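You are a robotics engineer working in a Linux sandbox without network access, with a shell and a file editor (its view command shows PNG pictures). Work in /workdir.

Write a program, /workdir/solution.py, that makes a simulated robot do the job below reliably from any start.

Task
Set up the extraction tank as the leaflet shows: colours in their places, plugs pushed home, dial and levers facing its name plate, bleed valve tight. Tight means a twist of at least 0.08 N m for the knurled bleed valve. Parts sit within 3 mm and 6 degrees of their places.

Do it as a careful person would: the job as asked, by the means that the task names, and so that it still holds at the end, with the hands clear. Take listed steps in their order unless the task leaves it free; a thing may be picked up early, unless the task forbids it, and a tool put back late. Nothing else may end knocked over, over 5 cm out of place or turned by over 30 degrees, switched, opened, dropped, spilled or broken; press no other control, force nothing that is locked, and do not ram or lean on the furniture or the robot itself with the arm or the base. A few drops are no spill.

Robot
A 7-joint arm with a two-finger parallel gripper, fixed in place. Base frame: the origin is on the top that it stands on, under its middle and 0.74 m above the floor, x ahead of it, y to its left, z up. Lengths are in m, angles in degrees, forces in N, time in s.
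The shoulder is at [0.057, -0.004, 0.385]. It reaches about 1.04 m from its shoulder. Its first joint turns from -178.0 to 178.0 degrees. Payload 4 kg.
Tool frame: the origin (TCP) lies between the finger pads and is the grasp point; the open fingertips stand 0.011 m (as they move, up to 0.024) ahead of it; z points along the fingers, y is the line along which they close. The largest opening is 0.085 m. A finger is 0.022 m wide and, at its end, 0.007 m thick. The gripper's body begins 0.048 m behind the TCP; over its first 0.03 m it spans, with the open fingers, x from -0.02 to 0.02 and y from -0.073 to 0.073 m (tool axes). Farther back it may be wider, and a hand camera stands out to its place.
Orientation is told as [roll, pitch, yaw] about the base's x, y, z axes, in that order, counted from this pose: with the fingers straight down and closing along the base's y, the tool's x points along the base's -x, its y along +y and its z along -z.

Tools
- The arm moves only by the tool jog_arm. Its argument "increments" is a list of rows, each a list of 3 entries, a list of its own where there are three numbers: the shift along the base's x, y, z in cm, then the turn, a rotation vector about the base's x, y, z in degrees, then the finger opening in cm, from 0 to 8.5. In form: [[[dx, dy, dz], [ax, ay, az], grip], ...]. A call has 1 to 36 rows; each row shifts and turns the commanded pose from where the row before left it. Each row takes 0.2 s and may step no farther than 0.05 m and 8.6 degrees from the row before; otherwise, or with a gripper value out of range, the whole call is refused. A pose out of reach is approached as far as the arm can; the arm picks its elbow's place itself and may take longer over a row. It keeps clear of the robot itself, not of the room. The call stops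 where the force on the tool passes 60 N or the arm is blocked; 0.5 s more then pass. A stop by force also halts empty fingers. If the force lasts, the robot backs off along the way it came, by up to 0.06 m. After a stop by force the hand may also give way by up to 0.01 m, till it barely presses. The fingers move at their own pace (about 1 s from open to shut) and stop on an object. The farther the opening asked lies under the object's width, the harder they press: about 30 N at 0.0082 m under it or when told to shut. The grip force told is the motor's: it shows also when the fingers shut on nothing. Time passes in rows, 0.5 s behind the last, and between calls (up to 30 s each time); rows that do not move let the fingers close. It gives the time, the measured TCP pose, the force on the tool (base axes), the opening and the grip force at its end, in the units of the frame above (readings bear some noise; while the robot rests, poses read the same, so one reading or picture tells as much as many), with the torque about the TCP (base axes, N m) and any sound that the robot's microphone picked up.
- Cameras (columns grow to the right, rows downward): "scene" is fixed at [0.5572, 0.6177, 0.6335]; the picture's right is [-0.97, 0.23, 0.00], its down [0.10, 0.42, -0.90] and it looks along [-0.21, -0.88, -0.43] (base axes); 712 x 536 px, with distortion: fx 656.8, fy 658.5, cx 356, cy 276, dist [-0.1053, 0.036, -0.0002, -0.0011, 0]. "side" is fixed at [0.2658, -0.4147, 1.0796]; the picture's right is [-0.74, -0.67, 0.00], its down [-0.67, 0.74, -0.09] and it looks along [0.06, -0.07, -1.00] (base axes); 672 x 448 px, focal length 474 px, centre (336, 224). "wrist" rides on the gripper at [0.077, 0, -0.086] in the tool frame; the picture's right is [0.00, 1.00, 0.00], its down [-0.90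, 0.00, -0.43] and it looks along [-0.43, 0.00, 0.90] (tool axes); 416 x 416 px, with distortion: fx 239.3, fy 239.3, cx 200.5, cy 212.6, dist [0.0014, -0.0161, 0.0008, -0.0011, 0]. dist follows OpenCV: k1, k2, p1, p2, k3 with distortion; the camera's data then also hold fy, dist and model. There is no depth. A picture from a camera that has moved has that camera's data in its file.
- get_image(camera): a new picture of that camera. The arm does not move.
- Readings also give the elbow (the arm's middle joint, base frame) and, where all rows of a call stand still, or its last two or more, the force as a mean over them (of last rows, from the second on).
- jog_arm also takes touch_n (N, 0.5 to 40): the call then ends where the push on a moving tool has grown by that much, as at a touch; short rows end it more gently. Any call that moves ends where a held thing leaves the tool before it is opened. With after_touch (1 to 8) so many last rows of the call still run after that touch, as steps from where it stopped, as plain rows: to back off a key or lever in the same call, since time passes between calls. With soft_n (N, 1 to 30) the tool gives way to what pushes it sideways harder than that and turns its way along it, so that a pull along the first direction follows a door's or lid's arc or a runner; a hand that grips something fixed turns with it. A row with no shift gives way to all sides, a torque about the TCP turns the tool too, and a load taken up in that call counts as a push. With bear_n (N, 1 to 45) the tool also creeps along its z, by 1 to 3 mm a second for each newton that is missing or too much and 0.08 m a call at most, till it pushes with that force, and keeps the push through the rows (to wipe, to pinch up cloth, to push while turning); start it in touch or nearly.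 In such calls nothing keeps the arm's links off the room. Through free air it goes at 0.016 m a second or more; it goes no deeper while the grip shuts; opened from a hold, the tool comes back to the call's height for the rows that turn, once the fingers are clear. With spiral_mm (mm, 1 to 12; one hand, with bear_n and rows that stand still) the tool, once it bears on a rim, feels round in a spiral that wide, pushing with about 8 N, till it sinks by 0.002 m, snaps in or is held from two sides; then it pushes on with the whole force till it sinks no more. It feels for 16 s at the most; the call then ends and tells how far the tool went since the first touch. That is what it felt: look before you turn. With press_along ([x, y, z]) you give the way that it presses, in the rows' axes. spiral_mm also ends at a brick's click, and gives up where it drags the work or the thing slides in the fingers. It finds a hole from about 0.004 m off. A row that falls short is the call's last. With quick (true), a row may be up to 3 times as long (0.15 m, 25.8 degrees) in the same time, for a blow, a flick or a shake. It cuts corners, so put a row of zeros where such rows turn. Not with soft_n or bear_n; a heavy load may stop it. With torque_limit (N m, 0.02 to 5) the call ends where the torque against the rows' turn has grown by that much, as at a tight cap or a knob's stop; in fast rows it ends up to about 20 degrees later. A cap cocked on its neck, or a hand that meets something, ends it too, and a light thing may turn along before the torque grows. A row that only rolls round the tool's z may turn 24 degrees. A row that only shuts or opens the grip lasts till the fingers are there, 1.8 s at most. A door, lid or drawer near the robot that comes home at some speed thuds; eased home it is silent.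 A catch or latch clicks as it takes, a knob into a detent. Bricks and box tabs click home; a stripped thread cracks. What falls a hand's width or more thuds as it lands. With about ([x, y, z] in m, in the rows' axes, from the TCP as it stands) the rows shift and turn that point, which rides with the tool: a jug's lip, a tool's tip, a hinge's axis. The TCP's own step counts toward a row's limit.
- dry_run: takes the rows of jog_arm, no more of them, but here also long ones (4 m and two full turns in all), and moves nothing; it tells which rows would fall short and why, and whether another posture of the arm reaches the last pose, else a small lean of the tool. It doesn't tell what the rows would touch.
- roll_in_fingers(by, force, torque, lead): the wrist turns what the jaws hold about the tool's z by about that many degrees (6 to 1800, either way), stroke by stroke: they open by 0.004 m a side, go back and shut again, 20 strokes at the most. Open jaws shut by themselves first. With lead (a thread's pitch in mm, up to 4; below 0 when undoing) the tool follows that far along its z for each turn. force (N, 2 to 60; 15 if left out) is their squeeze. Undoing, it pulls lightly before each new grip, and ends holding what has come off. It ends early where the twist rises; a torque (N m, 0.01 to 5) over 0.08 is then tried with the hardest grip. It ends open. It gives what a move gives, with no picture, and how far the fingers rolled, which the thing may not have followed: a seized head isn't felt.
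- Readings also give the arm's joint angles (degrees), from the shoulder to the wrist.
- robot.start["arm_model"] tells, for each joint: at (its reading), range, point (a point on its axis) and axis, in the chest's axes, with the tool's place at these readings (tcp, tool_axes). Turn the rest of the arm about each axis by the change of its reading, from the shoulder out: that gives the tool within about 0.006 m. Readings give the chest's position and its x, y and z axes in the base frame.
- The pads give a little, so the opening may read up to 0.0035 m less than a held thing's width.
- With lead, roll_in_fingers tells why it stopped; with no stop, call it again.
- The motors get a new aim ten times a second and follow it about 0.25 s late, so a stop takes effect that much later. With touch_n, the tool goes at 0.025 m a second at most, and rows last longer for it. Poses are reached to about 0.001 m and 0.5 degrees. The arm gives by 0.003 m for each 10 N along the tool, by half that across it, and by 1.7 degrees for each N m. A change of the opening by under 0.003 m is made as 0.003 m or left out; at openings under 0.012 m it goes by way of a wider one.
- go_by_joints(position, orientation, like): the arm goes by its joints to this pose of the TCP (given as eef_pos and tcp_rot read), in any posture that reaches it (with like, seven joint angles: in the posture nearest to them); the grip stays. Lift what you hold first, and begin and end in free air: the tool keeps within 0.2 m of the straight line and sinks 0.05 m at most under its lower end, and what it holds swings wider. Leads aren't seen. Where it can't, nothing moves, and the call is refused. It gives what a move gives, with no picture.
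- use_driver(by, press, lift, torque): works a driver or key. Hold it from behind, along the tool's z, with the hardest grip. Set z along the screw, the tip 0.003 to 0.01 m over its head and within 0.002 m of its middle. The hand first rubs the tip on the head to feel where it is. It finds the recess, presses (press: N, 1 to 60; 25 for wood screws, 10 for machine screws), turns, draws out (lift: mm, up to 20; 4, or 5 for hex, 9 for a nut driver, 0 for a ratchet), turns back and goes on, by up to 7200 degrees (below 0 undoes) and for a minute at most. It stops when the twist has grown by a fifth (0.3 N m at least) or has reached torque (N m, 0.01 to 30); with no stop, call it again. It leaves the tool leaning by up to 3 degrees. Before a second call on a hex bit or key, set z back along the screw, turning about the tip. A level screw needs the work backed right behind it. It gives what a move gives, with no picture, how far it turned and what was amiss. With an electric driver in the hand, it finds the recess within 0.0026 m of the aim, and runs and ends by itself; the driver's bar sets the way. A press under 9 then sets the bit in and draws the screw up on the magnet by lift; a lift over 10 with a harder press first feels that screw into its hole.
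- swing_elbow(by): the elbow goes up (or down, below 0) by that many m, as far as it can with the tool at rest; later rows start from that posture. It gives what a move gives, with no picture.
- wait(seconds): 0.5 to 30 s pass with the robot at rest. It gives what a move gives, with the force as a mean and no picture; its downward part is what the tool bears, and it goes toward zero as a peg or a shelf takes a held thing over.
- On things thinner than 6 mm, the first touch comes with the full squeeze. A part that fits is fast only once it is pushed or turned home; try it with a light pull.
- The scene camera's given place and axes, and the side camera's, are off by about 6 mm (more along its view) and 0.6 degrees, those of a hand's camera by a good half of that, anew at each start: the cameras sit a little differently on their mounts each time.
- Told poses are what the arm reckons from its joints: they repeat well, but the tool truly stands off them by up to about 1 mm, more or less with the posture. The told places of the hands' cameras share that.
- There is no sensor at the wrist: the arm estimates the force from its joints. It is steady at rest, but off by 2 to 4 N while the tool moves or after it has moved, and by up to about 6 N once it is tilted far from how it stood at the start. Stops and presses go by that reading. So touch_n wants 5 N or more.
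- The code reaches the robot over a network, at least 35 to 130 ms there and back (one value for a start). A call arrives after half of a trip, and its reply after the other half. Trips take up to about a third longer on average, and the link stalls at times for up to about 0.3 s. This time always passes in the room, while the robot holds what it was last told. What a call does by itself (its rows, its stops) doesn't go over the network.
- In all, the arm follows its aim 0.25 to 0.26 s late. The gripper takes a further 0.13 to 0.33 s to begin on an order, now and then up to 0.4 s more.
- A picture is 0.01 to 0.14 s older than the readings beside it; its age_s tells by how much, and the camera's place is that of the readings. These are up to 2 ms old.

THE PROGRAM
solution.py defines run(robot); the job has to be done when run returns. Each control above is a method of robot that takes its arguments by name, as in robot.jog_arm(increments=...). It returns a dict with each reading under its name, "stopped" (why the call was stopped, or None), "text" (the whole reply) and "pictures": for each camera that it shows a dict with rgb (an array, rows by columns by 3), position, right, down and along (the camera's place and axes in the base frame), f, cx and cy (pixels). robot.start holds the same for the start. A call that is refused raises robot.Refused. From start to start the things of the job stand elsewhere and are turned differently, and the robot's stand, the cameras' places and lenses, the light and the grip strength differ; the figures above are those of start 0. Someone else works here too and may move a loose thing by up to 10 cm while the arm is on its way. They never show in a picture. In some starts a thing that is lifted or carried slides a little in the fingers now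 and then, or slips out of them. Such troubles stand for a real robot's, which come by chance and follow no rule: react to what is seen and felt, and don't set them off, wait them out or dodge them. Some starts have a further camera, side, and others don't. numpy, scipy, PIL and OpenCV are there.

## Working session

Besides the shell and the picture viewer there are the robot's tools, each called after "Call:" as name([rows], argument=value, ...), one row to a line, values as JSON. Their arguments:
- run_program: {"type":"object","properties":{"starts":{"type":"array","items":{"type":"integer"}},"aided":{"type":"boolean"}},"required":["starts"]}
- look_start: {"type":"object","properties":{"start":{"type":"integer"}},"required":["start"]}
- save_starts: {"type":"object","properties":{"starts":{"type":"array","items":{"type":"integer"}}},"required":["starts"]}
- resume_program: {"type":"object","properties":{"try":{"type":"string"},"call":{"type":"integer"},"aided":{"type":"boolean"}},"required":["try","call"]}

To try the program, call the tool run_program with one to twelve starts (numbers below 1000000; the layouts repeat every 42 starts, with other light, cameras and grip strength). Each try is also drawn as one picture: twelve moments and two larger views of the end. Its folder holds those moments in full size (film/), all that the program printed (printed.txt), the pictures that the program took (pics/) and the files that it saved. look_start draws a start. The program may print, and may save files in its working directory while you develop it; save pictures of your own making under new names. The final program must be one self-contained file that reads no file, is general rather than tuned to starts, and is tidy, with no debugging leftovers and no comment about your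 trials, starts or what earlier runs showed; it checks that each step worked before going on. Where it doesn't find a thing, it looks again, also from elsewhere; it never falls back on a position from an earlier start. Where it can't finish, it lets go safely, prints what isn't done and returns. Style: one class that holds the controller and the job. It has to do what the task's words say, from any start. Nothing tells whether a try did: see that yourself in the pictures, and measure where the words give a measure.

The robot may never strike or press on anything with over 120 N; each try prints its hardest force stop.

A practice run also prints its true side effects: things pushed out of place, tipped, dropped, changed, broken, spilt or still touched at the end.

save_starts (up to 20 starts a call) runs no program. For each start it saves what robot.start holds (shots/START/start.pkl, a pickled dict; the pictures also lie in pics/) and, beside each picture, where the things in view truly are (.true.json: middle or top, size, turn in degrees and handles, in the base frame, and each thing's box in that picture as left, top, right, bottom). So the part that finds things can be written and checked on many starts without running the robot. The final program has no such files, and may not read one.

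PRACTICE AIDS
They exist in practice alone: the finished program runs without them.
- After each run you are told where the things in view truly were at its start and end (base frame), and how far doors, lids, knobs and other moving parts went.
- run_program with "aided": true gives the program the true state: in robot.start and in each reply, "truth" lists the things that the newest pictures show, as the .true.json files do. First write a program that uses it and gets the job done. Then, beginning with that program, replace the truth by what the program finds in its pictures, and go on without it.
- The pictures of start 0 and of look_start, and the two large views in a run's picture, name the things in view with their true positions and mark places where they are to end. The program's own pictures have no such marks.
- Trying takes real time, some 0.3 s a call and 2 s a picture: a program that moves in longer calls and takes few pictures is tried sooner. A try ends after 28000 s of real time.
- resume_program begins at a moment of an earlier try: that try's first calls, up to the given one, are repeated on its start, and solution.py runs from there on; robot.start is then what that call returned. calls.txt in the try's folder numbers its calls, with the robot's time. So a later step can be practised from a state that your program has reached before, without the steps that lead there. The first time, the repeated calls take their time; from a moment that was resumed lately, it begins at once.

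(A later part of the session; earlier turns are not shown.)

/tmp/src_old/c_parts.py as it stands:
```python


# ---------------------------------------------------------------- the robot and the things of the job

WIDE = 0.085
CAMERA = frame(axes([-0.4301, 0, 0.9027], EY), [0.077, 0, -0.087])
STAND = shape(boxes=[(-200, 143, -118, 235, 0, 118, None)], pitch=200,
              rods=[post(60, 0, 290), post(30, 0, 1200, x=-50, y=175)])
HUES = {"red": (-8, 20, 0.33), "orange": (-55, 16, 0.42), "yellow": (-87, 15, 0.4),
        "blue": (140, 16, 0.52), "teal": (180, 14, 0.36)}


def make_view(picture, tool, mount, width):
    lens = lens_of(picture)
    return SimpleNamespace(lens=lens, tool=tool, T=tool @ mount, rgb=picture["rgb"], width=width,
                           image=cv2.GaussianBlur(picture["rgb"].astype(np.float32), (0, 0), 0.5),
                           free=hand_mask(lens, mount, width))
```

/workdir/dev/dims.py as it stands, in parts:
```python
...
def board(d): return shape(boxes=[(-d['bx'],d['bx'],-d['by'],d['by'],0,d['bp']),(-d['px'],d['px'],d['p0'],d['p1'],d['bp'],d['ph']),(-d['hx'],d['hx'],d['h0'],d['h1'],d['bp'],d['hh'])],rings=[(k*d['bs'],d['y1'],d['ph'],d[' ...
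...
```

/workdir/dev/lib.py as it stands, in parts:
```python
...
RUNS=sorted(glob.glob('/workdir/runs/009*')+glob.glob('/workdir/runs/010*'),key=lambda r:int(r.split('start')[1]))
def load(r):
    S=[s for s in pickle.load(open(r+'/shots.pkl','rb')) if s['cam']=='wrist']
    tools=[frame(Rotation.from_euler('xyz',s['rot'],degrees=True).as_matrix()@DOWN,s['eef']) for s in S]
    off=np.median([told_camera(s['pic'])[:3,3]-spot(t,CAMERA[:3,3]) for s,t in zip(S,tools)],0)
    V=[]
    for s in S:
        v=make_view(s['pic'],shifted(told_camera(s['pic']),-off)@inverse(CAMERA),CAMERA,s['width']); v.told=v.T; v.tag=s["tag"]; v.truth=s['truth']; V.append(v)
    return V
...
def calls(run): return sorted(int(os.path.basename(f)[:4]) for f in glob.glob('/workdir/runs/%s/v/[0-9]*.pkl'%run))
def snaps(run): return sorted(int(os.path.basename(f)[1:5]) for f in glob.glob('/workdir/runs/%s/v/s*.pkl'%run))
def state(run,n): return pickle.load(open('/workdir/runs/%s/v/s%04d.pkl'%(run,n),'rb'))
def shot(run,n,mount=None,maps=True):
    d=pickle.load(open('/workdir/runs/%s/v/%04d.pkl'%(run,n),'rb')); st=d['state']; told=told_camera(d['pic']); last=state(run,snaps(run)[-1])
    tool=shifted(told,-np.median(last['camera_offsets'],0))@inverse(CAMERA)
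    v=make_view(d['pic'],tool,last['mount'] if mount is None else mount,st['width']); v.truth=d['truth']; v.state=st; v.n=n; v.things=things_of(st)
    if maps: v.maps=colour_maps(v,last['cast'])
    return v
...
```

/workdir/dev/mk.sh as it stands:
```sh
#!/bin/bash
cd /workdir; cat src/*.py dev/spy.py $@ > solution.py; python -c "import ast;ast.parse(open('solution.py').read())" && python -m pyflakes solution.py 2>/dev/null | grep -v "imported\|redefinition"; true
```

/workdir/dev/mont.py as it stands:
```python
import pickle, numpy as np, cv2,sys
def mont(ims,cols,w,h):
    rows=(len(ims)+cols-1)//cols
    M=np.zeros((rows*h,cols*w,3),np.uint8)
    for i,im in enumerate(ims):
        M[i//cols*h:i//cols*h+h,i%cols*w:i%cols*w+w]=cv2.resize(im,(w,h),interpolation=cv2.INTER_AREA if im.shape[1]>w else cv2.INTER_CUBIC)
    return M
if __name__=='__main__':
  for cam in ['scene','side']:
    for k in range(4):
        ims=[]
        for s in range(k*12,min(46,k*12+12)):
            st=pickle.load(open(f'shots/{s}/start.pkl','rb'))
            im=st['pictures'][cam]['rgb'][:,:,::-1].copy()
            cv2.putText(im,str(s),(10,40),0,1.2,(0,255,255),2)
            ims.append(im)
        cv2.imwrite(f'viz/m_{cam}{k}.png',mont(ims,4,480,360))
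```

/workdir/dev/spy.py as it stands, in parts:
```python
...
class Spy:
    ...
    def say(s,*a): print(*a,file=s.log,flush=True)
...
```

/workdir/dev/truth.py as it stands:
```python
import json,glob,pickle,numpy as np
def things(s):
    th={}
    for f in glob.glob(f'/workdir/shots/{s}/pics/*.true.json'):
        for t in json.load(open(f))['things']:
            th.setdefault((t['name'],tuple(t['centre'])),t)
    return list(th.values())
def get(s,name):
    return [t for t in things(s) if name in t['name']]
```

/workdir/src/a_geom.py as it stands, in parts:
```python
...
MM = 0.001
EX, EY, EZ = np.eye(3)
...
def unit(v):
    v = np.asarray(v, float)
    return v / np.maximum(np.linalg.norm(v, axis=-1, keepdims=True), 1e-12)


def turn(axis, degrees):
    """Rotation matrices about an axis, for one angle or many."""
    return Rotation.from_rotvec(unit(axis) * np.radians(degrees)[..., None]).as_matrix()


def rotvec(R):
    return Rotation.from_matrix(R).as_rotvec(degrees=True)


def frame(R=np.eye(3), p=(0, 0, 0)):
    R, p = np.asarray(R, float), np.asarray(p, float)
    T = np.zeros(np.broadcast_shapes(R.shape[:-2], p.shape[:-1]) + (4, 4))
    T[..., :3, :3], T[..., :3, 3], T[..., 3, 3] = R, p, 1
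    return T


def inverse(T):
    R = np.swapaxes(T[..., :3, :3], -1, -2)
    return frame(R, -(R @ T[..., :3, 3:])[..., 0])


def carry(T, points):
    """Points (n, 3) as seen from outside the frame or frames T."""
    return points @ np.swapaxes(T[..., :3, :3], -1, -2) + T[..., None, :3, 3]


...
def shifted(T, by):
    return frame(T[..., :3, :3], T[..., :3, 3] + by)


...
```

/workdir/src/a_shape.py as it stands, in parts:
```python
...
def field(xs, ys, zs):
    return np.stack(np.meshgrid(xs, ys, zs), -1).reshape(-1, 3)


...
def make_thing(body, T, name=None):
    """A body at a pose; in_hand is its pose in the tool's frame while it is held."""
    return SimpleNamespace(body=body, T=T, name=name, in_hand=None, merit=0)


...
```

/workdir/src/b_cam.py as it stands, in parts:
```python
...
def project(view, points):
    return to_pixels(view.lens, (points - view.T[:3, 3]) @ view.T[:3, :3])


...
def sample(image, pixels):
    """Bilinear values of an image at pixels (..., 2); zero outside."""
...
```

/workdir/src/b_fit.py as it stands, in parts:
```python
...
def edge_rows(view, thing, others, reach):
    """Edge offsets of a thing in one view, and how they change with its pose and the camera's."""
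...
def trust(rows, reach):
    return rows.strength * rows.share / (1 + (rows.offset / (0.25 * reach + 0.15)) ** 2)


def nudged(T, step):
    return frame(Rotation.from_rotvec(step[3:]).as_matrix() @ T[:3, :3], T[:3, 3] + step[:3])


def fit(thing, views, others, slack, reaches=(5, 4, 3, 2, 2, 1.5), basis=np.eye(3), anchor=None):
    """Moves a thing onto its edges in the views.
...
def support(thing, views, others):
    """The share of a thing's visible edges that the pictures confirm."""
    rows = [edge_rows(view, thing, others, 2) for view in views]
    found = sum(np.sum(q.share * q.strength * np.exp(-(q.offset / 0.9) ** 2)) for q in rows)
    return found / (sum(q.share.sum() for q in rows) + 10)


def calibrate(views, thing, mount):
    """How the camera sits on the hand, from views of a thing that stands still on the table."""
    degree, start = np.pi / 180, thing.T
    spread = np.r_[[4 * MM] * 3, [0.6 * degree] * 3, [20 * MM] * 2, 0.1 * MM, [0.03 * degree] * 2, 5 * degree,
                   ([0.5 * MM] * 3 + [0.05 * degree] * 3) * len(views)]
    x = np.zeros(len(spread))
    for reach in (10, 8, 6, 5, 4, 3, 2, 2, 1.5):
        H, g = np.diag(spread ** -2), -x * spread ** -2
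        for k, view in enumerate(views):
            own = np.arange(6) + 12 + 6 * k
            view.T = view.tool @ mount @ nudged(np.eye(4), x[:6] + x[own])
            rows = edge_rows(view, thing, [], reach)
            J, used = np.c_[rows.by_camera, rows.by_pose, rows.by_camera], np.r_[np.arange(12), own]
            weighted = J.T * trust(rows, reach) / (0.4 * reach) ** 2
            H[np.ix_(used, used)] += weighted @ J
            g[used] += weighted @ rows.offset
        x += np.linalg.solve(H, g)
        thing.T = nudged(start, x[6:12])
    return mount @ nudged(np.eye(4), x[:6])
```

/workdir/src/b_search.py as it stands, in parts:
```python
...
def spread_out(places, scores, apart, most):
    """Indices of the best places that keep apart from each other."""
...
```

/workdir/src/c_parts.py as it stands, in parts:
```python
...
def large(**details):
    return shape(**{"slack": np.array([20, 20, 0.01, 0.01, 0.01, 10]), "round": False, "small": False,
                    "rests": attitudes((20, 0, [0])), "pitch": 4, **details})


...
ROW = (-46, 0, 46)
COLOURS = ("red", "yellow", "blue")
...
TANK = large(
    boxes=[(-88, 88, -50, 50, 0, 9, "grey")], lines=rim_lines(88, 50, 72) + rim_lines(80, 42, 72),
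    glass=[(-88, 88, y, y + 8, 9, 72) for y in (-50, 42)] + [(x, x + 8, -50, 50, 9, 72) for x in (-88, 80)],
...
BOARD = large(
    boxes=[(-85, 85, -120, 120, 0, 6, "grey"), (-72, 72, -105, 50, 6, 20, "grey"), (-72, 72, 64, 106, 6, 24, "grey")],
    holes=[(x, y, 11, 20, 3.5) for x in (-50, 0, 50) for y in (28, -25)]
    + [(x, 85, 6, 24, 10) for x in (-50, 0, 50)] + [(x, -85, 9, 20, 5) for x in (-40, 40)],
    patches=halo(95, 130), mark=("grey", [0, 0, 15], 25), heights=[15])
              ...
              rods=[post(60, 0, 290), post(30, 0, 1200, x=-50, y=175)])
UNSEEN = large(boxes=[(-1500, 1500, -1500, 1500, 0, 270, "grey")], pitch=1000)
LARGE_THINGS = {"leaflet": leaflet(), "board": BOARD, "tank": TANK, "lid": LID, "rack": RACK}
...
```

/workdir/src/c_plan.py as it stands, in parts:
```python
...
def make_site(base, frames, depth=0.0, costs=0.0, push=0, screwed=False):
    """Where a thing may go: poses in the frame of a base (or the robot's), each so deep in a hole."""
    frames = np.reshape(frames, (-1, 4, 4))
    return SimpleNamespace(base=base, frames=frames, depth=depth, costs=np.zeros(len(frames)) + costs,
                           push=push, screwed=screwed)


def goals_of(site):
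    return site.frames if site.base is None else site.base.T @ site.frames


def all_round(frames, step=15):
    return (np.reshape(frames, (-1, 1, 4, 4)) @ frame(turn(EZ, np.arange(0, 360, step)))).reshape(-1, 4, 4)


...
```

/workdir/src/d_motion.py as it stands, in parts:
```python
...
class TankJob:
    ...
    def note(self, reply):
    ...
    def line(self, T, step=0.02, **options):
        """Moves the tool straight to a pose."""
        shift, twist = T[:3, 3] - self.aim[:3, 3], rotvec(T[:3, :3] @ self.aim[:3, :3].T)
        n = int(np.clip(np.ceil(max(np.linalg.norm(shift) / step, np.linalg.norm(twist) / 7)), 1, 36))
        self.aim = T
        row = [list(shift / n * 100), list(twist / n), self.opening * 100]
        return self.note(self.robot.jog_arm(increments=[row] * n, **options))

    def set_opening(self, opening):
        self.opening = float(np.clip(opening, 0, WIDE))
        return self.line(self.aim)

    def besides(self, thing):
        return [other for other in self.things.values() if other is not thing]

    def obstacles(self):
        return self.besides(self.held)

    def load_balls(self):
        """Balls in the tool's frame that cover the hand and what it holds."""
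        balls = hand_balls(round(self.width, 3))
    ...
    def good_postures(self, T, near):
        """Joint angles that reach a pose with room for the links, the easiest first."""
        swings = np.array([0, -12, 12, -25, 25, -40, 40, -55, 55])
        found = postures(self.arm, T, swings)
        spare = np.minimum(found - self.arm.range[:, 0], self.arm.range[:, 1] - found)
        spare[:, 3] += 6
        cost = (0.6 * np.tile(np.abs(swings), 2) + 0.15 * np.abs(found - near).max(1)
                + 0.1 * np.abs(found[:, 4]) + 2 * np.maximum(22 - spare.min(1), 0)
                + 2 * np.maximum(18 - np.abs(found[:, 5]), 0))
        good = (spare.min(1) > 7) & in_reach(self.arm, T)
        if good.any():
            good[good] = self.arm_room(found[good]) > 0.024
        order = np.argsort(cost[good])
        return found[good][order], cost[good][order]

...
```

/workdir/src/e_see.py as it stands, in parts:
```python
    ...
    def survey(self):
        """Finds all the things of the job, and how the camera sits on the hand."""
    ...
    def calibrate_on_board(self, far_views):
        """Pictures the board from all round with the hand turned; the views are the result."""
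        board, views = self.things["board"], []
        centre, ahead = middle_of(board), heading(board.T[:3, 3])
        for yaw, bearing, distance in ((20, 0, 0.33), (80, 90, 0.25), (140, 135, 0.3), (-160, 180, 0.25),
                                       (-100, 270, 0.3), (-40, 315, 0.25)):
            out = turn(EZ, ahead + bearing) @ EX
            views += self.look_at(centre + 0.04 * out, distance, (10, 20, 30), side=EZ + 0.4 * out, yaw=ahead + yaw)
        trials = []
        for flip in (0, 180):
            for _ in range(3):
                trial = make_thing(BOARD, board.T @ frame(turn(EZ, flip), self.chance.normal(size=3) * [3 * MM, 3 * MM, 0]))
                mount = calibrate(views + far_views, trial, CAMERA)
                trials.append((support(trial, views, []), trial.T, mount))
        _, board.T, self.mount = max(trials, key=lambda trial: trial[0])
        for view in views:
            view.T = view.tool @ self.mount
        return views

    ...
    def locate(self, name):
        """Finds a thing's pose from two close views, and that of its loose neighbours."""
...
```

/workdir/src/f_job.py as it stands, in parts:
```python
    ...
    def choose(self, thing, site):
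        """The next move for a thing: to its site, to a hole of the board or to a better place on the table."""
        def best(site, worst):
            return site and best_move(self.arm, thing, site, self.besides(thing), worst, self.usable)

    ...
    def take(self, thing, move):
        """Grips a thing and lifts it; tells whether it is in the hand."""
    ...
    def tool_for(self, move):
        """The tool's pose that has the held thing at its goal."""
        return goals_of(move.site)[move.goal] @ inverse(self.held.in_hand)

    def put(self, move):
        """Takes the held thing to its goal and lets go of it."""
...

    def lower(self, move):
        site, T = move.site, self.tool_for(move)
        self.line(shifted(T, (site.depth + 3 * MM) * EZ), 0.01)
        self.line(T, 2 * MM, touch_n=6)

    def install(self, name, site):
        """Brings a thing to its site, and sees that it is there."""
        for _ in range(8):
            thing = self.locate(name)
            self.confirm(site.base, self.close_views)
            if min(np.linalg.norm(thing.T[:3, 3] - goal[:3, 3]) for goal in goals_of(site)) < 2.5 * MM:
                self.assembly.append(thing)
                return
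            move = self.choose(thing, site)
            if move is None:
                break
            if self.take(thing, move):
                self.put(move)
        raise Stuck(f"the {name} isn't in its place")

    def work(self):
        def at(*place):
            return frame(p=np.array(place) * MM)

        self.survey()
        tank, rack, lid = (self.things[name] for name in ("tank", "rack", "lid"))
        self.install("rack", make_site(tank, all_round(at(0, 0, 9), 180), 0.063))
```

View /workdir/start0/pics/000_scene.png

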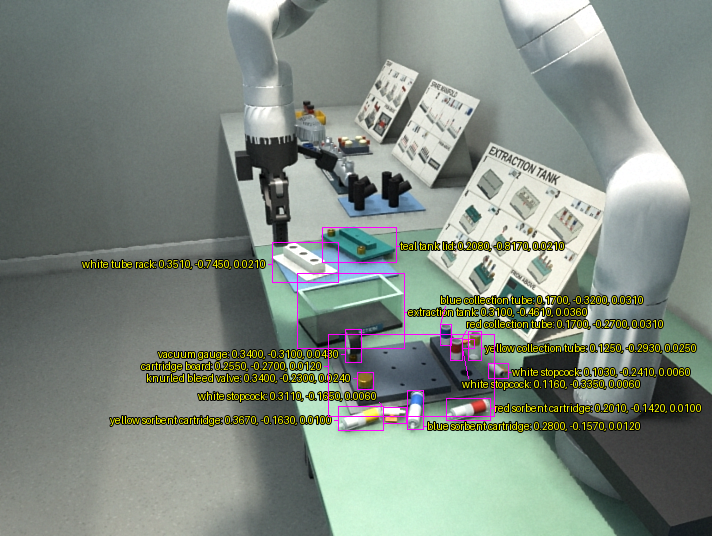

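```bash
cd /workdir; python - <<'E'
import re
p='src/b_fit.py'; s=open(p).read()
i=s.index('def calibrate(')
s=s[:i]+'''def calibrate(views, thing, mount, own_view, fingers):
    """How the camera sits on the hand, from views of a thing that stands still and a view of the fingers."""
    degree, start = np.pi / 180, thing.T
    spread = np.r_[[4 * MM] * 3, [0.6 * degree] * 3, [20 * MM] * 2, 0.1 * MM, [0.03 * degree] * 2, 5 * degree,
                   [0.15 * MM] * 3, [0.02 * degree] * 2, 0.3 * degree, ([0.7 * MM] * 3 + [0.07 * degree] * 3) * len(views)]
    x = np.zeros(len(spread))
    for wide in (10, 8, 6, 5, 4, 3, 2, 2, 1.5):
        H, g = np.diag(spread ** -2), -x * spread ** -2
        for k, view in enumerate([own_view, *views]):
            own, reach = np.arange(6) + 12 + 6 * k, wide if k else min(wide, 2.5)
            view.T = view.tool @ mount @ nudged(np.eye(4), x[:6] + x[own])
            rows = edge_rows(view, thing if k else fingers, [], reach)
            J, used = np.c_[rows.by_camera, rows.by_pose * (k > 0), rows.by_camera], np.r_[np.arange(12), own]
            weighted = J.T * trust(rows, reach) / (0.4 * reach) ** 2
            H[np.ix_(used, used)] += weighted @ J
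            g[used] += weighted @ rows.offset
        x += np.linalg.solve(H, g)
        thing.T = nudged(start, x[6:12])
    return mount @ nudged(np.eye(4), x[:6])
'''
open(p,'w').write(s)
p='src/c_parts.py'; s=open(p).read()
s=s.replace('''UNSEEN = ''','''FINGERS = large(
    lines=[(np.multiply(a, [1, s, 1]), np.multiply(b, [1, s, 1])) for s in (-1, 1) for a, b in (
        ((-10, 42.47, 6), (-10, 42.47, -22)), ((-7, 42.82, 10), (7, 42.82, 10)), ((10.5, 44, 7.68), (10.5, 49, 7.68)),
        ((11, 44.49, 6), (11, 44.49, -23)), ((11, 49.54, 7), (11, 49.54, -23)), ((11, 45, -26.5), (11, 49, -26.5)))],
    patches=[((0, 0, 0), EZ, "grey")], pitch=1)
UNSEEN = ''')
open(p,'w').write(s)
E
cat > dev/t5.py <<'E'
exec(open('/workdir/dev/lib.py').read())
np.set_printoptions(precision=2)
store={**pickle.load(open('/workdir/dev/store0.pkl','rb')),**pickle.load(open('/workdir/dev/store1.pkl','rb'))}
def cal(V,bT,rng):
    own=SimpleNamespace(lens=V[0].lens,tool=V[0].tool,T=V[0].tool@CAMERA,free=np.ones_like(V[0].free),image=np.median([v.image for v in V],0))
    trials=[]
    for k in range(30):
        f=make_thing(FINGERS,shifted(own.tool,rng.normal(size=3)*2.5*MM)); fit(f,[own],[],[4,4,4,.01,.01,.01],(5,3,2,2)); trials.append((support(f,[own],[]),f.T))
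    s,T=max(trials,key=lambda t:t[0]); m0=inverse(T)@own.T; f=make_thing(FINGERS,own.tool)
    b=make_thing(BOARD,bT); m=calibrate(V,b,m0,own,f)
    D=inverse(CAMERA)@m
    own.T=own.tool@m
    print(round(s,2),sum(t[0]>s-.02 for t in trials),(inverse(CAMERA)@m0)[:3,3]/MM,'->',D[:3,3]/MM,rotvec(D[:3,:3]),round(support(b,V,[]),2),round(support(f,[own],[]),2))
    return b
for r in ['011_start0','011_start21']:
    V=[shot(r,n,maps=False) for n in calls(r)[:9]]; st=state(r,snaps(r)[0]); D=inverse(CAMERA)@st['mount']
    print(r,D[:3,3]/MM,rotvec(D[:3,:3])); b=cal(V,st['things']['board'][0],np.random.default_rng(0))
    print('   ',b.T[:2,3]/MM,[t['centre'] for v in V for t in v.truth if t['name']=='cartridge board'][:1])
for r in RUNS:
    V=[v for v in load(r) if v.width>0.084][:12]; m,bT,_=store[r]; D=inverse(CAMERA)@m
    print(r[-8:],D[:3,3]/MM,rotvec(D[:3,:3])); cal(V,bT,np.random.default_rng(0))
E
OMP_NUM_THREADS=1 python dev/t5.py
```

```text
011_start0 [ 1.25  0.66 -5.14] [-0.4  -0.46 -0.57]
0.85 4 [-1.43  2.37 -2.8 ] -> [-0.84  2.23 -3.38] [-0.17 -0.35 -0.41] 0.62 0.66
    [ 254.57 -269.92] [[0.255, -0.27, 0.012]]
011_start21 [ 0.33  3.19 -0.32] [-0.1  -0.05 -0.07]
0.86 6 [-0.32  3.59  1.19] -> [-0.13  3.76  0.56] [-0.01 -0.02 -0.02] 0.62 0.75
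    [406.59 -45.59] [[0.407, -0.046, 0.012]]
9_start0 [  0.93  34.52 108.85] [ 19.7   20.05 -88.77]
0.84 4 [-1.44  2.33 -2.78] -> [-1.08  2.55 -3.17] [ 0.04 -0.27 -0.12] 0.63 0.86
0_start2 [ -1.06  30.93 113.5 ] [ 20.34  20.13 -88.95]
0.45 1 [ 2.81 -2.85 -3.5 ] -> [ 2.66 -4.13  0.22] [ 0.08  0.23 -0.49] 0.55 0.2
0_start7 [  0.8  32.9 104.3] [ 19.98  19.9  -88.48]
0.88 1 [ 1.13 -1.57 -6.72] -> [ 1.1  -1.2  -7.15] [ 0.11 -0.02 -0.  ] 0.66 0.86
0_start9 [  0.01  33.2  113.73] [ 20.62  19.64 -88.3 ]
0.86 5 [ 0.74 -0.28  2.43] -> [0.44 0.82 1.77] [0.57 0.17 0.07] 0.6 0.86
_start12 [ -3.77  32.85 117.33] [ 19.53  20.44 -88.04]
0.88 2 [-2.78 -2.34  4.55] -> [-2.84 -3.26  5.  ] [-0.55  0.03  0.18] 0.56 0.76
_start16 [ -0.55  28.31 111.68] [ 19.86  19.97 -88.64]
0.85 6 [ 1.26 -0.92  2.12] -> [ 1.15 -0.78  1.83] [ 0.02 -0.13 -0.23] 0.64 0.83
_start22 [ -1.74  28.96 107.29] [ 19.64  20.14 -88.87]
0.86 6 [-0.11 -0.95 -1.03] -> [-0.06 -0.55 -1.48] [ 0.1  -0.04 -0.19] 0.54 0.78
_start23 [ -4.6   37.34 105.12] [ 20.16  20.29 -88.41]
0.73 2 [-1.36 -2.77 -2.49] -> [-1.69 -0.27 -7.15] [0.26 0.25 0.11] 0.64 0.86
_start24 [  0.26  33.03 112.36] [ 20.1   20.4  -88.12]
0.87 6 [-0.96 -0.38  0.53] -> [-1.6  -0.69  0.56] [-0.18  0.36  0.08] 0.67 0.89
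_start29 [ -1.33  32.26 112.58] [ 19.86  20.1  -88.11]
0.86 2 [-1.99 -2.47  1.24] -> [-2.17 -2.57  1.06] [-0.14  0.15  0.21] 0.54 0.84
_start30 [ -3.19  36.15 108.14] [ 20.42  20.17 -88.24]
0.81 4 [ 2.04 -0.61 -3.51] -> [ 1.36 -0.18 -3.76] [0.25 0.28 0.  ] 0.51 0.78
_start33 [  0.09  26.83 108.51] [ 19.87  20.44 -88.5 ]
0.44 1 [3.07 1.75 4.87] -> [4.31 1.25 0.59] [-0.17  0.3  -0.04] 0.51 0.67
```

```bash
cd /workdir; python - <<'E'
p='src/b_fit.py'; s=open(p).read()
s=s.replace('''def calibrate(''','''def slide_onto_edges(thing, view, shifts):
    """The thing, moved by that one of many shifts at which its edges fit the view best."""
    points = carry(thing.T, thing.body.points[::2])
    pixels = project(view, points + shifts[:, None])
    normals = unit(project(view, points + thing.body.tangents[::2] @ thing.T[:3, :3].T * MM) - project(view, points))
    normals = normals[:, ::-1] * [-1, 1]
    shade = np.log(view.image.mean(2) + 25)
    steps = np.abs(sample(shade, pixels + normals) - sample(shade, pixels - normals))
    found = []
    for k in spread_out(shifts, np.minimum(steps, 0.25).sum(1), 1.5 * MM, 12):
        found.append(make_thing(thing.body, shifted(thing.T, shifts[k])))
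        fit(found[-1], [view], [], [2, 2, 2, 0.01, 0.01, 0.01], (3, 2, 2))
    return max(found, key=lambda moved: support(moved, [view], []))


def calibrate(''')
open(p,'w').write(s)
p='dev/t5.py'; s=open(p).read()
i=s.index('    trials=[]'); j=s.index('    b=make_thing(BOARD')
s=s[:i]+'''    st=np.arange(-9,9.1,.6); f=slide_onto_edges(make_thing(FINGERS,own.tool),own,field(st,st,np.arange(-12,12.1,1.5))*MM@own.T[:3,:3].T); s=support(f,[own],[]); m0=inverse(f.T)@own.T; f=make_thing(FINGERS,own.tool); trials=[]
'''+s[j:]
s=s.replace("print(r[-8:],D[:3,3]/MM,rotvec(D[:3,:3]));","print(r[-8:],end=' ');")
open(p,'w').write(s)
E
time OMP_NUM_THREADS=1 python dev/t5.py
```

```text
011_start0 [ 1.25  0.66 -5.14] [-0.4  -0.46 -0.57]
0.85 0 [-1.43  2.39 -2.87] -> [-0.84  2.23 -3.38] [-0.17 -0.35 -0.4 ] 0.62 0.66
    [ 254.57 -269.92] [[0.255, -0.27, 0.012]]
011_start21 [ 0.33  3.19 -0.32] [-0.1  -0.05 -0.07]
0.87 0 [-0.32  3.82  0.75] -> [-0.15  3.76  0.56] [-0.01 -0.02 -0.03] 0.62 0.75
    [406.58 -45.58] [[0.407, -0.046, 0.012]]
9_start0 0.84 0 [-1.43  2.33 -2.77] -> [-1.05  2.55 -3.18] [ 0.04 -0.28 -0.12] 0.63 0.86
0_start2 0.82 0 [ 5.06 -1.7   2.97] -> [ 4.29 -1.2   2.39] [ 0.25  0.15 -0.46] 0.56 0.86
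0_start7 0.88 0 [ 1.13 -1.53 -6.82] -> [ 1.1  -1.2  -7.15] [ 0.11 -0.02  0.  ] 0.66 0.86
0_start9 0.86 0 [ 0.74 -0.28  2.42] -> [0.45 0.82 1.77] [0.57 0.17 0.06] 0.6 0.86
_start12 0.88 0 [-2.79 -2.34  4.55] -> [-2.84 -3.27  5.  ] [-0.56  0.03  0.18] 0.56 0.76
_start16 0.85 0 [ 1.26 -0.95  2.2 ] -> [ 1.15 -0.78  1.83] [ 0.02 -0.13 -0.23] 0.64 0.83
_start22 0.86 0 [-0.12 -0.89 -1.16] -> [-0.06 -0.55 -1.48] [ 0.1  -0.04 -0.19] 0.54 0.78
_start23 0.88 0 [-1.33 -0.86 -6.63] -> [-1.69 -0.26 -7.17] [0.26 0.25 0.11] 0.64 0.86
_start24 0.87 0 [-0.96 -0.36  0.47] -> [-1.6  -0.68  0.56] [-0.18  0.36  0.09] 0.67 0.89
_start29 0.86 0 [-1.99 -2.36  1.04] -> [-2.17 -2.56  1.06] [-0.13  0.15  0.21] 0.54 0.84
_start30 0.81 0 [ 2.04 -0.67 -3.45] -> [ 1.36 -0.18 -3.76] [0.25 0.28 0.  ] 0.51 0.78
_start33 0.86 0 [4.89 1.07 0.8 ] -> [4.2  0.69 0.51] [-0.24  0.3  -0.08] 0.56 0.83
real	0m8.067s
user	0m7.275s
sys	0m0.889s
```

```bash
cd /workdir; python - <<'E'
p='src/e_see.py'; s=open(p).read()
i=s.index('        trials = []\n        for flip'); j=s.index('        _, board.T, self.mount')
s=s[:i]+'''        own_view = SimpleNamespace(**vars(views[0]))
        own_view.image, own_view.free = np.median([v.image for v in views + far_views], 0), np.ones_like(own_view.free)
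        fingers, steps = make_thing(FINGERS, own_view.tool), np.arange(-10, 10, 0.6) * MM
        seen = slide_onto_edges(fingers, own_view, field(steps, steps, 1.5 * steps[::2]) @ own_view.T[:3, :3].T)
        first, trials = inverse(seen.T) @ own_view.T, []
        for flip in (0, 180):
            for _ in range(3):
                trial = make_thing(BOARD, board.T @ frame(turn(EZ, flip), self.chance.normal(size=3) * [3 * MM, 3 * MM, 0]))
                mount = calibrate(views + far_views, trial, first, own_view, fingers)
                trials.append((support(trial, views, []), trial.T, mount))
'''+s[j:]
open(p,'w').write(s)
p='src/d_motion.py'; s=open(p).read()
s=s.replace("+ 2 * np.maximum(18 - np.abs(found[:, 5]), 0))","+ 2 * np.maximum(18 - np.abs(found[:, 5]), 0) + 60 * (found[:, 5] < 0))")
s=s.replace('''        self.opening = float(np.clip(opening, 0, WIDE))
        return self.line(self.aim)
''','''        opening = float(np.clip(opening, 0, WIDE))
        if opening != self.opening:
            self.opening = opening
            self.line(self.aim)

    def press(self, force, rows=4, **options):
        """Pushes the tool straight down with a force."""
        still = [[0, 0, 0], [0, 0, 0], self.opening * 100]
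        self.aim = None
        return self.note(self.robot.jog_arm(increments=[still] * rows, bear_n=force, press_along=[0, 0, -1], **options))
''')
open(p,'w').write(s)
p='src/c_parts.py'; s=open(p).read()
s=s.replace('''boxes=[(-88, 88, -50, 50, 0, 9, "grey")]''','''boxes=[(-88, 88, -50, 50, 0, 9.5, "grey")]''')
open(p,'w').write(s)
p='src/f_job.py'; s=open(p).read()
i=s.index('    def lower(')
s=s[:i]+'''    def lower(self, move):
        site, T = move.site, self.tool_for(move)
        self.line(shifted(T, (site.depth + 3 * MM) * EZ), 0.01)
        self.line(shifted(T, -MM * EZ), 2 * MM, touch_n=6)
        if site.screwed:
            self.held.in_hand, self.held = None, None
            self.aim = None
            self.note(self.robot.roll_in_fingers(by=1800, force=15, torque=0.12, lead=1))
        elif self.tool[2, 3] - T[2, 3] > 2 * MM:
            self.press(max(site.push, 10), spiral_mm=3)
        if site.push:
            self.press(site.push, 8)

    def install(self, name, site):
        """Brings a thing to its site, and sees that it is there."""
        for _ in range(5):
            thing = self.locate(name)
            if min(np.linalg.norm(thing.T[:3, 3] - goal[:3, 3]) for goal in goals_of(site)) < 5 * MM:
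                self.assembly.append(thing)
                return
            move = self.choose(thing, site)
            if move is None:
                break
            if self.take(thing, move):
                self.put(move)
        self.robot.say(f"the {name} isn't in its place")

    def work(self):
        def at(*place):
            return frame(p=np.array(place) * MM)

        self.survey()
        tank, rack, lid = (self.things[name] for name in ("tank", "rack", "lid"))
        self.install("rack", make_site(tank, all_round(at(0, 0, 10), 180), 0.062))
        rack.T = rack.T @ frame(turn(EZ, 180 * (rack.T[:3, 0] @ tank.T[:3, 0] < 0)))
        for colour, x in zip(COLOURS, ROW):
            self.install(f"{colour} tube", make_site(rack, all_round(at(x, 0, 3)), 0.027))
        self.install("lid", make_site(tank, at(0, 0, 64), 0.008))
        self.install("gauge", make_site(lid, at(-66, 33, 19.7), 0.0105, push=30))
        self.install("valve", make_site(lid, all_round(at(66, 33, 19)), 0.011, screwed=True))
        for k, x in enumerate(ROW):
            self.install(f"stopcock {k + 1}", make_site(lid, at(x, 0, 21), 0.009, push=30))
        for colour, x in zip(COLOURS, ROW):
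            self.install(f"{colour} cartridge", make_site(lid, all_round(at(x, 0, 47)), 0.009, push=30))
'''
open(p,'w').write(s)
E
cat > dev/t6.py <<'E'
import sys; sys.path.insert(0,'/workdir/dev')
from truth import *
for s in range(42):
    T=things(s); f=lambda n:''.join(('|' if t['tilt']<30 else '_' if 80<t['tilt']<100 else '/') for t in T if n in t['name'])
    d=lambda n:[round(float(np.hypot(*t['centre'][:2])),2) for t in T if n in t['name']]
    print(s,'tube',f('collection'),'cart',f('sorbent'),'stop',f('stopcock'),'gauge',f('gauge'),'valve',f('valve'),d('extraction tank'),d('tube rack'),d('tank lid'))
E
python dev/t6.py; dev/mk.sh
```

```text
0 tube ||| cart ___ stop ___ gauge | valve | [0.56] [0.82] [0.84]
1 tube ||| cart __| stop _|_ gauge _ valve | [0.69] [0.94] [0.92]
2 tube ||| cart ||_ stop |__ gauge _ valve | [0.68] [0.94] [0.86]
3 tube _|| cart ___ stop ||_ gauge | valve | [0.68] [0.93] [0.87]
4 tube |_| cart ___ stop |__ gauge | valve | [0.63] [0.93] [0.85]
5 tube ||| cart _|_ stop ___ gauge _ valve | [0.75] [1.01] [0.89]
6 tube _|| cart ___ stop |/| gauge _ valve | [0.69] [0.92] [0.91]
7 tube _|| cart ___ stop /|_ gauge _ valve | [0.71] [0.89] [0.88]
8 tube _|| cart _|_ stop ___ gauge _ valve | [0.69] [0.94] [0.89]
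9 tube ||| cart ___ stop ___ gauge | valve | [0.69] [0.99] [0.88]
10 tube ||_ cart ___ stop |__ gauge _ valve | [0.62] [0.89] [0.84]
11 tube _|| cart _|_ stop ___ gauge | valve | [0.66] [0.94] [0.85]
12 tube _|| cart _|_ stop ___ gauge | valve | [0.66] [0.91] [0.87]
13 tube ||| cart _|_ stop _|/ gauge _ valve | [0.76] [1.0] [0.88]
14 tube ||| cart __| stop _|_ gauge _ valve | [0.67] [0.87] [0.84]
15 tube |_| cart ___ stop __| gauge | valve | [0.59] [0.84] [0.83]
16 tube ||_ cart __| stop __| gauge | valve | [0.58] [0.9] [0.91]
17 tube __| cart ___ stop ___ gauge | valve | [0.7] [0.97] [0.9]
18 tube ||| cart |_| stop ||_ gauge _ valve | [0.68] [0.93] [0.94]
19 tube ||| cart ___ stop |/_ gauge _ valve | [0.6] [0.93] [0.9]
20 tube _|| cart _|_ stop _|_ gauge _ valve | [0.64] [0.84] [0.82]
21 tube |_| cart ___ stop /|/ gauge / valve | [0.61] [0.87] [0.82]
22 tube ||| cart ___ stop ___ gauge | valve | [0.55] [0.92] [0.83]
23 tube ||| cart __| stop _|_ gauge _ valve | [0.56] [0.9] [0.84]
24 tube ___ cart |__ stop __/ gauge | valve | [0.63] [0.92] [0.89]
25 tube ||| cart ___ stop |__ gauge _ valve | [0.68] [0.93] [0.88]
26 tube ||| cart ___ stop _|_ gauge _ valve | [0.7] [0.98] [0.9]
27 tube ||| cart ||_ stop /|_ gauge | valve | [0.65] [0.92] [0.93]
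28 tube ||| cart ___ stop ___ gauge _ valve | [0.68] [0.96] [0.88]
29 tube _|_ cart __| stop |_/ gauge | valve | [0.69] [0.98] [0.87]
30 tube ||| cart _|_ stop ___ gauge | valve | [0.67] [0.96] [0.87]
31 tube |_| cart __| stop ___ gauge | valve | [0.68] [0.99] [0.88]
32 tube ||_ cart |__ stop |__ gauge _ valve | [0.63] [0.91] [0.87]
33 tube __| cart ___ stop |__ gauge | valve | [0.63] [0.83] [0.84]
34 tube ||| cart _|_ stop |__ gauge _ valve | [0.55] [0.89] [0.84]
35 tube _|_ cart ___ stop ||_ gauge _ valve | [0.68] [0.94] [0.92]
36 tube ||| cart |__ stop _|_ gauge _ valve | [0.68] [0.93] [0.88]
37 tube |_| cart _|| stop ___ gauge | valve | [0.64] [0.95] [0.93]
38 tube ||| cart ___ stop ___ gauge | valve | [0.71] [0.94] [0.85]
39 tube _|| cart ||_ stop ___ gauge _ valve | [0.65] [0.9] [0.83]
40 tube ||| cart __| stop /|_ gauge _ valve | [0.63] [0.93] [0.83]
41 tube ||| cart |_| stop _/| gauge | valve | [0.58] [0.95] [0.82]
```

Call:
run_program(starts=[27,2], aided=true)

```text
start 27: the program ran to its end; ended at 1931 s after 828 calls; force stops 0; side effects: none; picture: runs/012_start27/film.png
truly, at the start (base frame, m): extraction tank middle [0.599, 0.251, 0.036], turned -175.0 degrees; white tube rack middle [0.835, 0.38, 0.021], turned 178.0 degrees; teal tank lid middle [0.893, 0.267, 0.021], turned 177.0 degrees; red collection tube middle [0.273, 0.176, 0.025], turned -104.0 degrees; yellow collection tube middle [0.36, 0.155, 0.025], turned 94.0 degrees; blue collection tube middle [0.275, 0.24, 0.025], turned -41.0 degrees; vacuum gauge middle [0.41, 0.39, 0.043], turned -180.0 degrees; knurled bleed valve middle [0.33, 0.39, 0.024], turned 180.0 degrees; white stopcock middle [0.275, 0.4, 0.008], turned 141.0 degrees; red sorbent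 cartridge middle [0.338, 0.247, 0.046], turned 94.0 degrees; white stopcock middle [0.37, 0.324, 0.029], turned 0.0 degrees; yellow sorbent cartridge middle [0.42, 0.277, 0.047], turned 180.0 degrees; white stopcock middle [0.265, 0.298, 0.006], turned 161.0 degrees; blue sorbent cartridge middle [0.407, 0.168, 0.013], turned -56.0 degrees; cartridge board middle [0.37, 0.305, 0.012], turned -180.0 degrees
truly, at the end (base frame, m): extraction tank middle [0.599, 0.248, 0.036], turned -174.0 degrees; white tube rack middle [0.6, 0.247, 0.025], turned -174.0 degrees; teal tank lid middle [0.609, 0.249, 0.084], turned -175.0 degrees; red collection tube middle [0.646, 0.251, 0.039], turned -105.0 degrees; yellow collection tube middle [0.6, 0.247, 0.039], turned 93.0 degrees; blue collection tube middle [0.548, 0.225, 0.049], turned -39.0 degrees; vacuum gauge middle [0.676, 0.222, 0.125], turned -174.0 degrees; knurled bleed valve middle [0.546, 0.21, 0.1], turned -146.0 degrees; white stopcock middle [0.482, 0.461, 0.006], turned 46.0 degrees; red sorbent cartridge middle [0.654, 0.253, 0.127], turned 172.0 degrees; white stopcock middle [0.608, 0.254, 0.108], turned -173.0 degrees; yellow sorbent cartridge middle [0.608, 0.248, 0.152], turned 141.0 degrees; white stopcock middle [0.055, 0.401, 0.006], turned -177.0 degrees; blue sorbent cartridge middle [0.407, 0.168, 0.014], turned -56.0 degrees; cartridge board middle [0.37, 0.305, 0.012], turned 180.0 degrees; leaflet middle [0.552, -0.077, 0.133], turned 175.0 degrees

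start 2: the program ran to its end; ended at 1410 s after 561 calls; force stops 1, the hardest at 60 N; side effects: none; picture: runs/012_start2/film.png
truly, at the start (base frame, m): extraction tank middle [0.585, 0.349, 0.036], turned 91.0 degrees; white tube rack middle [0.831, 0.437, 0.021], turned -178.0 degrees; teal tank lid middle [0.814, 0.29, 0.021], turned 1.0 degrees; red collection tube middle [0.374, 0.209, 0.025], turned -39.0 degrees; yellow collection tube middle [0.214, 0.207, 0.025], turned -128.0 degrees; blue collection tube middle [0.306, 0.225, 0.025], turned -5.0 degrees; vacuum gauge middle [0.373, 0.486, 0.014], turned -117.0 degrees; knurled bleed valve middle [0.28, 0.44, 0.024], turned 180.0 degrees; white stopcock middle [0.37, 0.374, 0.029], turned 0.0 degrees; red sorbent cartridge middle [0.278, 0.297, 0.046], turned -52.0 degrees; white stopcock middle [0.261, 0.491, 0.006], turned -153.0 degrees; yellow sorbent cartridge middle [0.37, 0.327, 0.047], turned 180.0 degrees; white stopcock middle [0.22, 0.286, 0.008], turned -137.0 degrees; blue sorbent cartridge middle [0.202, 0.409, 0.01], turned -155.0 degrees; leaflet middle [0.501, -0.037, 0.133], turned 165.0 degrees
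truly, at the end (base frame, m): extraction tank middle [0.585, 0.348, 0.036], turned 92.0 degrees; white tube rack middle [0.587, 0.336, 0.057], turned 92.0 degrees; teal tank lid middle [0.584, 0.343, 0.1], turned 91.0 degrees; red collection tube middle [0.456, 0.256, 0.009], turned -92.0 degrees; yellow collection tube middle [0.307, 0.272, 0.049], turned -157.0 degrees; blue collection tube middle [0.259, 0.273, 0.049], turned 33.0 degrees; vacuum gauge middle [0.366, 0.488, 0.014], turned -128.0 degrees; knurled bleed valve middle [0.267, 0.448, 0.024], turned 175.0 degrees; white stopcock middle [0.351, 0.375, 0.029], turned -5.0 degrees; red sorbent cartridge middle [0.273, 0.307, 0.028], turned -93.0 degrees; white stopcock middle [0.261, 0.496, 0.006], turned -150.0 degrees; yellow sorbent cartridge middle [0.347, 0.328, 0.047], turned 175.0 degrees; white stopcock middle [0.206, 0.285, 0.008], turned 175.0 degrees; blue sorbent cartridge middle [0.197, 0.408, 0.01], turned -157.0 degrees; cartridge board middle [0.299, 0.36, 0.012], turned 175.0 degrees
^^^^^^^^^^
  File "solution.py", line 1567, in install
    thing = self.locate(name)
  File "solution.py", line 1638, in g
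    r=f(j,*a,**k)
  File "solution.py", line 1441, in locate
    self.hunt(name)
    ~~~~~~~~~^^^^^^
  File "solution.py", line 1638, in g
    r=f(j,*a,**k)
  File "solution.py", line 1425, in hunt
    raise Stuck(f"can't find the {name}")
<run_path>.Stuck: can't find the lid
```

```bash
cd /workdir; grep -v "^    " runs/012_start27/log.txt | grep -v "confirm.* 2 True" | cut -c1-150 | head -120
```

```text
  search 7 leaflet 3 True 1.14 
  search 7 board 3 True 1.02 err [ 2.5 -3.2 -0. ] tilt 0/0 yaw 179.8/-180.0
  mount [ 2.6 -4.8 -3.8] [-0.55, 0.09, 0.04] 6 err [ 0.2  0.1 -0.1] tilt 0/0 yaw 180.0/-180.0
  search 21 tank 3 True 1.18 err [ 0.2 -0.1  0. ] tilt 0/0 yaw 5.2/-175.0
  search 21 lid 3 True 1.26 err [-1.8  0.8  3.6] tilt 1/0 yaw 177.0/177.0
  search 21 rack 3 True 1.34 err [ 1.9  1.2 -1. ] tilt 0/0 yaw 178.4/178.0
  search 21 red cartridge 6 True 1.08 err [-0.   0.4  0.1] tilt 9/8 yaw -9.7/94.0
  search 21 yellow cartridge 6 True 1.06 err [ 0.   0.1 -0.2] tilt 0/0 yaw 177.3/180.0
  search 21 blue cartridge 6 True 1.07 err [-0.1 -0.1  0.1] tilt 93/94 yaw -42.1/-56.0
  search 21 gauge 6 True 0.85 err [-0.4  1.  -0.3] tilt 1/0 yaw -179.1/-180.0
  search 21 valve 6 True 1.09 err [-0.4  0.3 -0.8] tilt 3/0 yaw -177.8/180.0
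  search 21 red tube 6 True 1.09 err [-0.4 -0.5 -0.6] tilt 2/0 yaw 6.1/-104.0
  search 21 yellow tube 6 True 1.08 err [-0.1 -0.7 -1.3] tilt 1/0 yaw 22.4/94.0
  search 21 blue tube 6 True 1.01 err [-0.6 -0.4 -0.8] tilt 1/0 yaw -75.8/-41.0
  search 21 stopcock 1 6 True 1.16 err [-0.6  0.5 -0.3] tilt 91/90 yaw 159.0/161.0
  search 21 stopcock 2 6 True 1.09 err [-0.1  0.5 -0.5] tilt 0/0 yaw -0.2/0.0
  search 21 stopcock 3 6 True 1.08 err [-1.1  0.2  1. ] tilt 67/70 yaw 141.2/141.0
SNAP 21 locate tank cpu 45
  confirm 27 tank 1 True 1.24 err [-0.5  0.1  0. ] tilt 0/0 yaw 5.3/-175.0
  confirm 29 tank 1 True 1.25 err [-0.6  0.4  0. ] tilt 0/0 yaw 5.2/-175.0
SNAP 29 locate rack cpu 46
 choose rack -> ground cost 9.1 w32.0 pick30 place30 cam+ tip [-1.5 -0.  14.4]
  confirm 35 rack 3 True 1.29 err [-0.3  0.3 -0.9] tilt 0/0 yaw 178.2/178.0
  load 42 0.82 slid [-0.6  0.1 -0.4] [-0.  -0.3  0. ] err [-1.1  0.5 -0.5] tilt 0/0 yaw 178.3/178.0
 take True
  load 46 0.82 slid [ 0.1 -0.  -0. ] [-0.1 -0.   0. ] err [-0.5  0.4 -0.6] tilt 0/0 yaw 178.0/178.0
SNAP 46 lower cpu 47
  goal [650.3 120.3  35.2]
SNAP 52 locate rack cpu 47
 choose rack -> tank cost 10.0 w32.0 pick0 place0 cam- tip [-4.   0.  23.5]
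  confirm 59 rack 3 True 1.32 err [-0.2  0.2 -0.8] tilt 0/0 yaw 177.9/178.0
  load 66 0.25 slid [-0.5 -1.4  3.3] [-0.2 -3.   1.1] err [-1.3 -3.7 17.6] tilt 3/0 yaw 176.6/177.0
 take True
  load 69 0.36 slid [ 0.8  0.2 -5.7] [-0.6  0.2  0.2] err [-63.8 129.7  97.9] tilt 0/0 yaw -174.8/177.0
  confirm 69 tank 1 True 1.13 err [-0.5  0.3  0. ] tilt 0/0 yaw -174.8/-175.0
SNAP 69 lower cpu 49
  goal [604.  253.5  54.4]
SNAP 75 locate rack cpu 49
  confirm 79 rack 2 False 0.44 err [-63.7 129.1   8.8] tilt 0/0 yaw -174.9/177.0
 HUNT rack
  search 83 rack 2 True 1.27 err [ 0.3  0.2 -0.5] tilt 0/0 yaw 176.6/177.0
 choose rack -> tank cost 10.0 w32.0 pick0 place0 cam+ tip [ 4.  -0.  23.5]
  confirm 89 rack 3 True 1.25 err [-0.2  0.6 -0.6] tilt 0/0 yaw 176.6/177.0
  load 96 0.79 slid [0.4 0.  0.5] [ 0.1 -0.4  0.1] err [-0.2  0.3 -0.6] tilt 0/0 yaw 176.6/177.0
 take True
  load 100 0.76 slid [ 0. -0. -0.] [0.  0.1 0. ] err [ 0.5  0.6 -1. ] tilt 0/1 yaw -175.0/-175.0
  confirm 100 tank 1 True 0.93 err [-8.6 -0.7  0. ] tilt 0/0 yaw -174.9/-175.0
SNAP 100 lower cpu 52
  goal [585.8 250.   57.5]
SNAP 107 locate rack cpu 52
 choose rack -> tank cost 10.7 w32.0 pick13 place0 cam- tip [ 4.   0.  23.5]
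  confirm 113 rack 3 True 0.69 err [4.5 1.1 5.7] tilt 15/26 yaw -174.1/-175.0
  load 120 0.29 slid [ 3.3  0.6 -0.4] [0.6 3.8 0.2] err [1.6 1.3 6.6] tilt 19/26 yaw -174.2/-175.0
 take True
  load 123 0.40 slid [-0.1 -0.2  0.3] [0.3 0.6 0.2] err [-0.7  0.8  6.8] tilt 1/7 yaw -175.1/-176.0
  confirm 123 tank 1 True 1.01 err [4.2 0.8 0. ] tilt 0/0 yaw -174.8/-175.0
SNAP 123 lower cpu 54
  goal [600.1 250.6  56.9]
SNAP 130 locate rack cpu 54
SNAP 134 locate red tube cpu 54
 choose red tube -> rack cost 2.9 w18.0 pick0 place0 cam- tip [ 0.  -0.  31.5]
  confirm 141 red tube 3 True 1.08 err [0.  0.4 0.1] tilt 0/0 yaw 6.2/-104.0
  load 148 0.71 slid [ 1.   0.  -1.2] [-0.1 -0.4 -0. ] err [-0.5  0.9  0.7] tilt 0/0 yaw 6.1/-104.0
 take True
  load 152 0.61 slid [-0.6 -0.   1. ] [0.  0.3 0.1] err [ 0.6  0.6 -0.8] tilt 0/1 yaw 4.9/-106.0
  confirm 152 rack 1 True 1.19 err [-0.5 -0.2 -0.8] tilt 0/0 yaw -174.8/-175.0
SNAP 152 lower cpu 55
  goal [645.5 254.3  68.1]
SNAP 158 locate red tube cpu 55
SNAP 162 locate yellow tube cpu 56
  search 167 yellow tube 2 False  
 choose yellow tube -> rack cost 2.8 w18.0 pick0 place0 cam+ tip [-0.   0.  31.5]
  search 169 yellow tube 3 False  
  confirm 169 yellow tube 3 True 0.99 err [0.1 0.2 0.5] tilt 0/0 yaw 22.5/94.0
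  load 176 0.60 slid [-1.1 -0.1  0.5] [-0.1 -0.4  0. ] err [-1.1  0.5 -0.2] tilt 0/0 yaw 22.3/94.0
 take True
  load 179 0.63 slid [-0.4 -0.   0.6] [ 0.1 -0.   0. ] err [-1.4  0.9 -2. ] tilt 1/1 yaw 20.0/91.0
  confirm 179 rack 1 True 0.90 err [-0.1  0.6 -1.8] tilt 1/0 yaw -174.7/-175.0
SNAP 179 lower cpu 59
  goal [602.  249.6  68.2]
SNAP 186 locate yellow tube cpu 59
SNAP 191 locate blue tube cpu 59
 choose blue tube -> rack cost 3.0 w18.0 pick0 place1 cam+ tip [-0.   0.  31.5]
  confirm 200 blue tube 3 True 1.12 err [-0.2 -0.   0.6] tilt 0/0 yaw -75.2/-41.0
  load 207 0.76 slid [0.4 0.  0.2] [ 0.1 -0.5  0.1] err [-0.4  0.1  1.6] tilt 1/0 yaw -75.1/-41.0
 take True
  load 212 0.66 slid [-0.3  0.1  0.3] [-0.1 -0.   0. ] err [0.3 0.4 0.4] tilt 1/2 yaw -69.7/-35.0
  confirm 212 rack 1 True 0.71 err [4.3 7.9 3.8] tilt 2/0 yaw -174.8/-175.0
SNAP 212 lower cpu 61
  goal [560.7 253.3  75. ]
SNAP 219 locate blue tube cpu 61
  search 223 blue tube 2 True 0.62 err [-0.  -1.8 -6.2] tilt 48/48 yaw -48.2/-42.0
 choose none
the blue tube isn't in its place
SNAP 223 locate lid cpu 68
 choose lid -> tank cost 19.6 w26.0 pick30 place27 cam- tip [-0.5  0.  22.1]
  confirm 229 lid 3 True 1.22 err [ 0.2  0.4 -0.6] tilt 0/0 yaw 177.0/177.0
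  load 236 0.51 slid [ 0.6 -0.   0.5] [-0.4 -0.  -0.2] err [-0.2  0.8 -0.9] tilt 0/0 yaw 177.2/177.0
 take True
  load 239 0.53 slid [ 0.1 -0.1  0.2] [-0.1  0.1  0.1] err [-0.2  0.7 -0.9] tilt 3/3 yaw -174.6/-175.0
  confirm 239 tank 1 False 0.31 err [9.1 8.4 4.2] tilt 3/0 yaw -174.7/-175.0
SNAP 239 lower cpu 69
  goal [600.3 258.5 112.5]
SNAP 246 locate lid cpu 69
 choose lid -> tank cost 3.0 w26.0 pick0 place3 cam- tip [ 0.  0. 20.]
  confirm 252 lid 3 True 1.21 err [-0.3  0.4 -0.4] tilt 0/0 yaw -174.6/-175.0
  load 259 0.71 slid [0.1 0.  0.6] [ 0.4 -0.2 -0.1] err [ 0.6  0.3 -0.8] tilt 0/0 yaw -174.7/-175.0
 take True
  load 261 0.71 slid [-0.  0.  0.] [ 0. -0.  0.] err [ 0.1  0.5 -1.1] tilt 3/3 yaw -174.6/-175.0
  confirm 261 tank 1 True 0.77 err [9.6 5.5 4.2] tilt 3/0 yaw -174.6/-175.0
SNAP 261 lower cpu 70
  goal [611.9 256.5 112.7]
SNAP 268 locate lid cpu 70
  search 272 blue tube 2 False  
  confirm 272 blue tube 2 False 0.33 err [-4.   8.2 -1.2] tilt 48/94 yaw -48.2/-38.0
 choose lid -> tank cost 3.1 w26.0 pick2 place3 cam+ tip [-0. -0. 20.]
  confirm 274 lid 3 True 1.21 err [-0.4  0.3 -0.3] tilt 3/3 yaw -174.7/-175.0
  load 281 0.72 slid [1.3 0.1 0.7] [-0.3  0.2  0.2] err [ 0.   0.4 -0.2] tilt 2/3 yaw -174.6/-175.0
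 take True
  load 283 0.73 slid [ 0. -0. -0.] [ 0.  -0.1  0. ] err [-0.6  0.5 -1. ] tilt 3/3 yaw -174.6/-175.0
```

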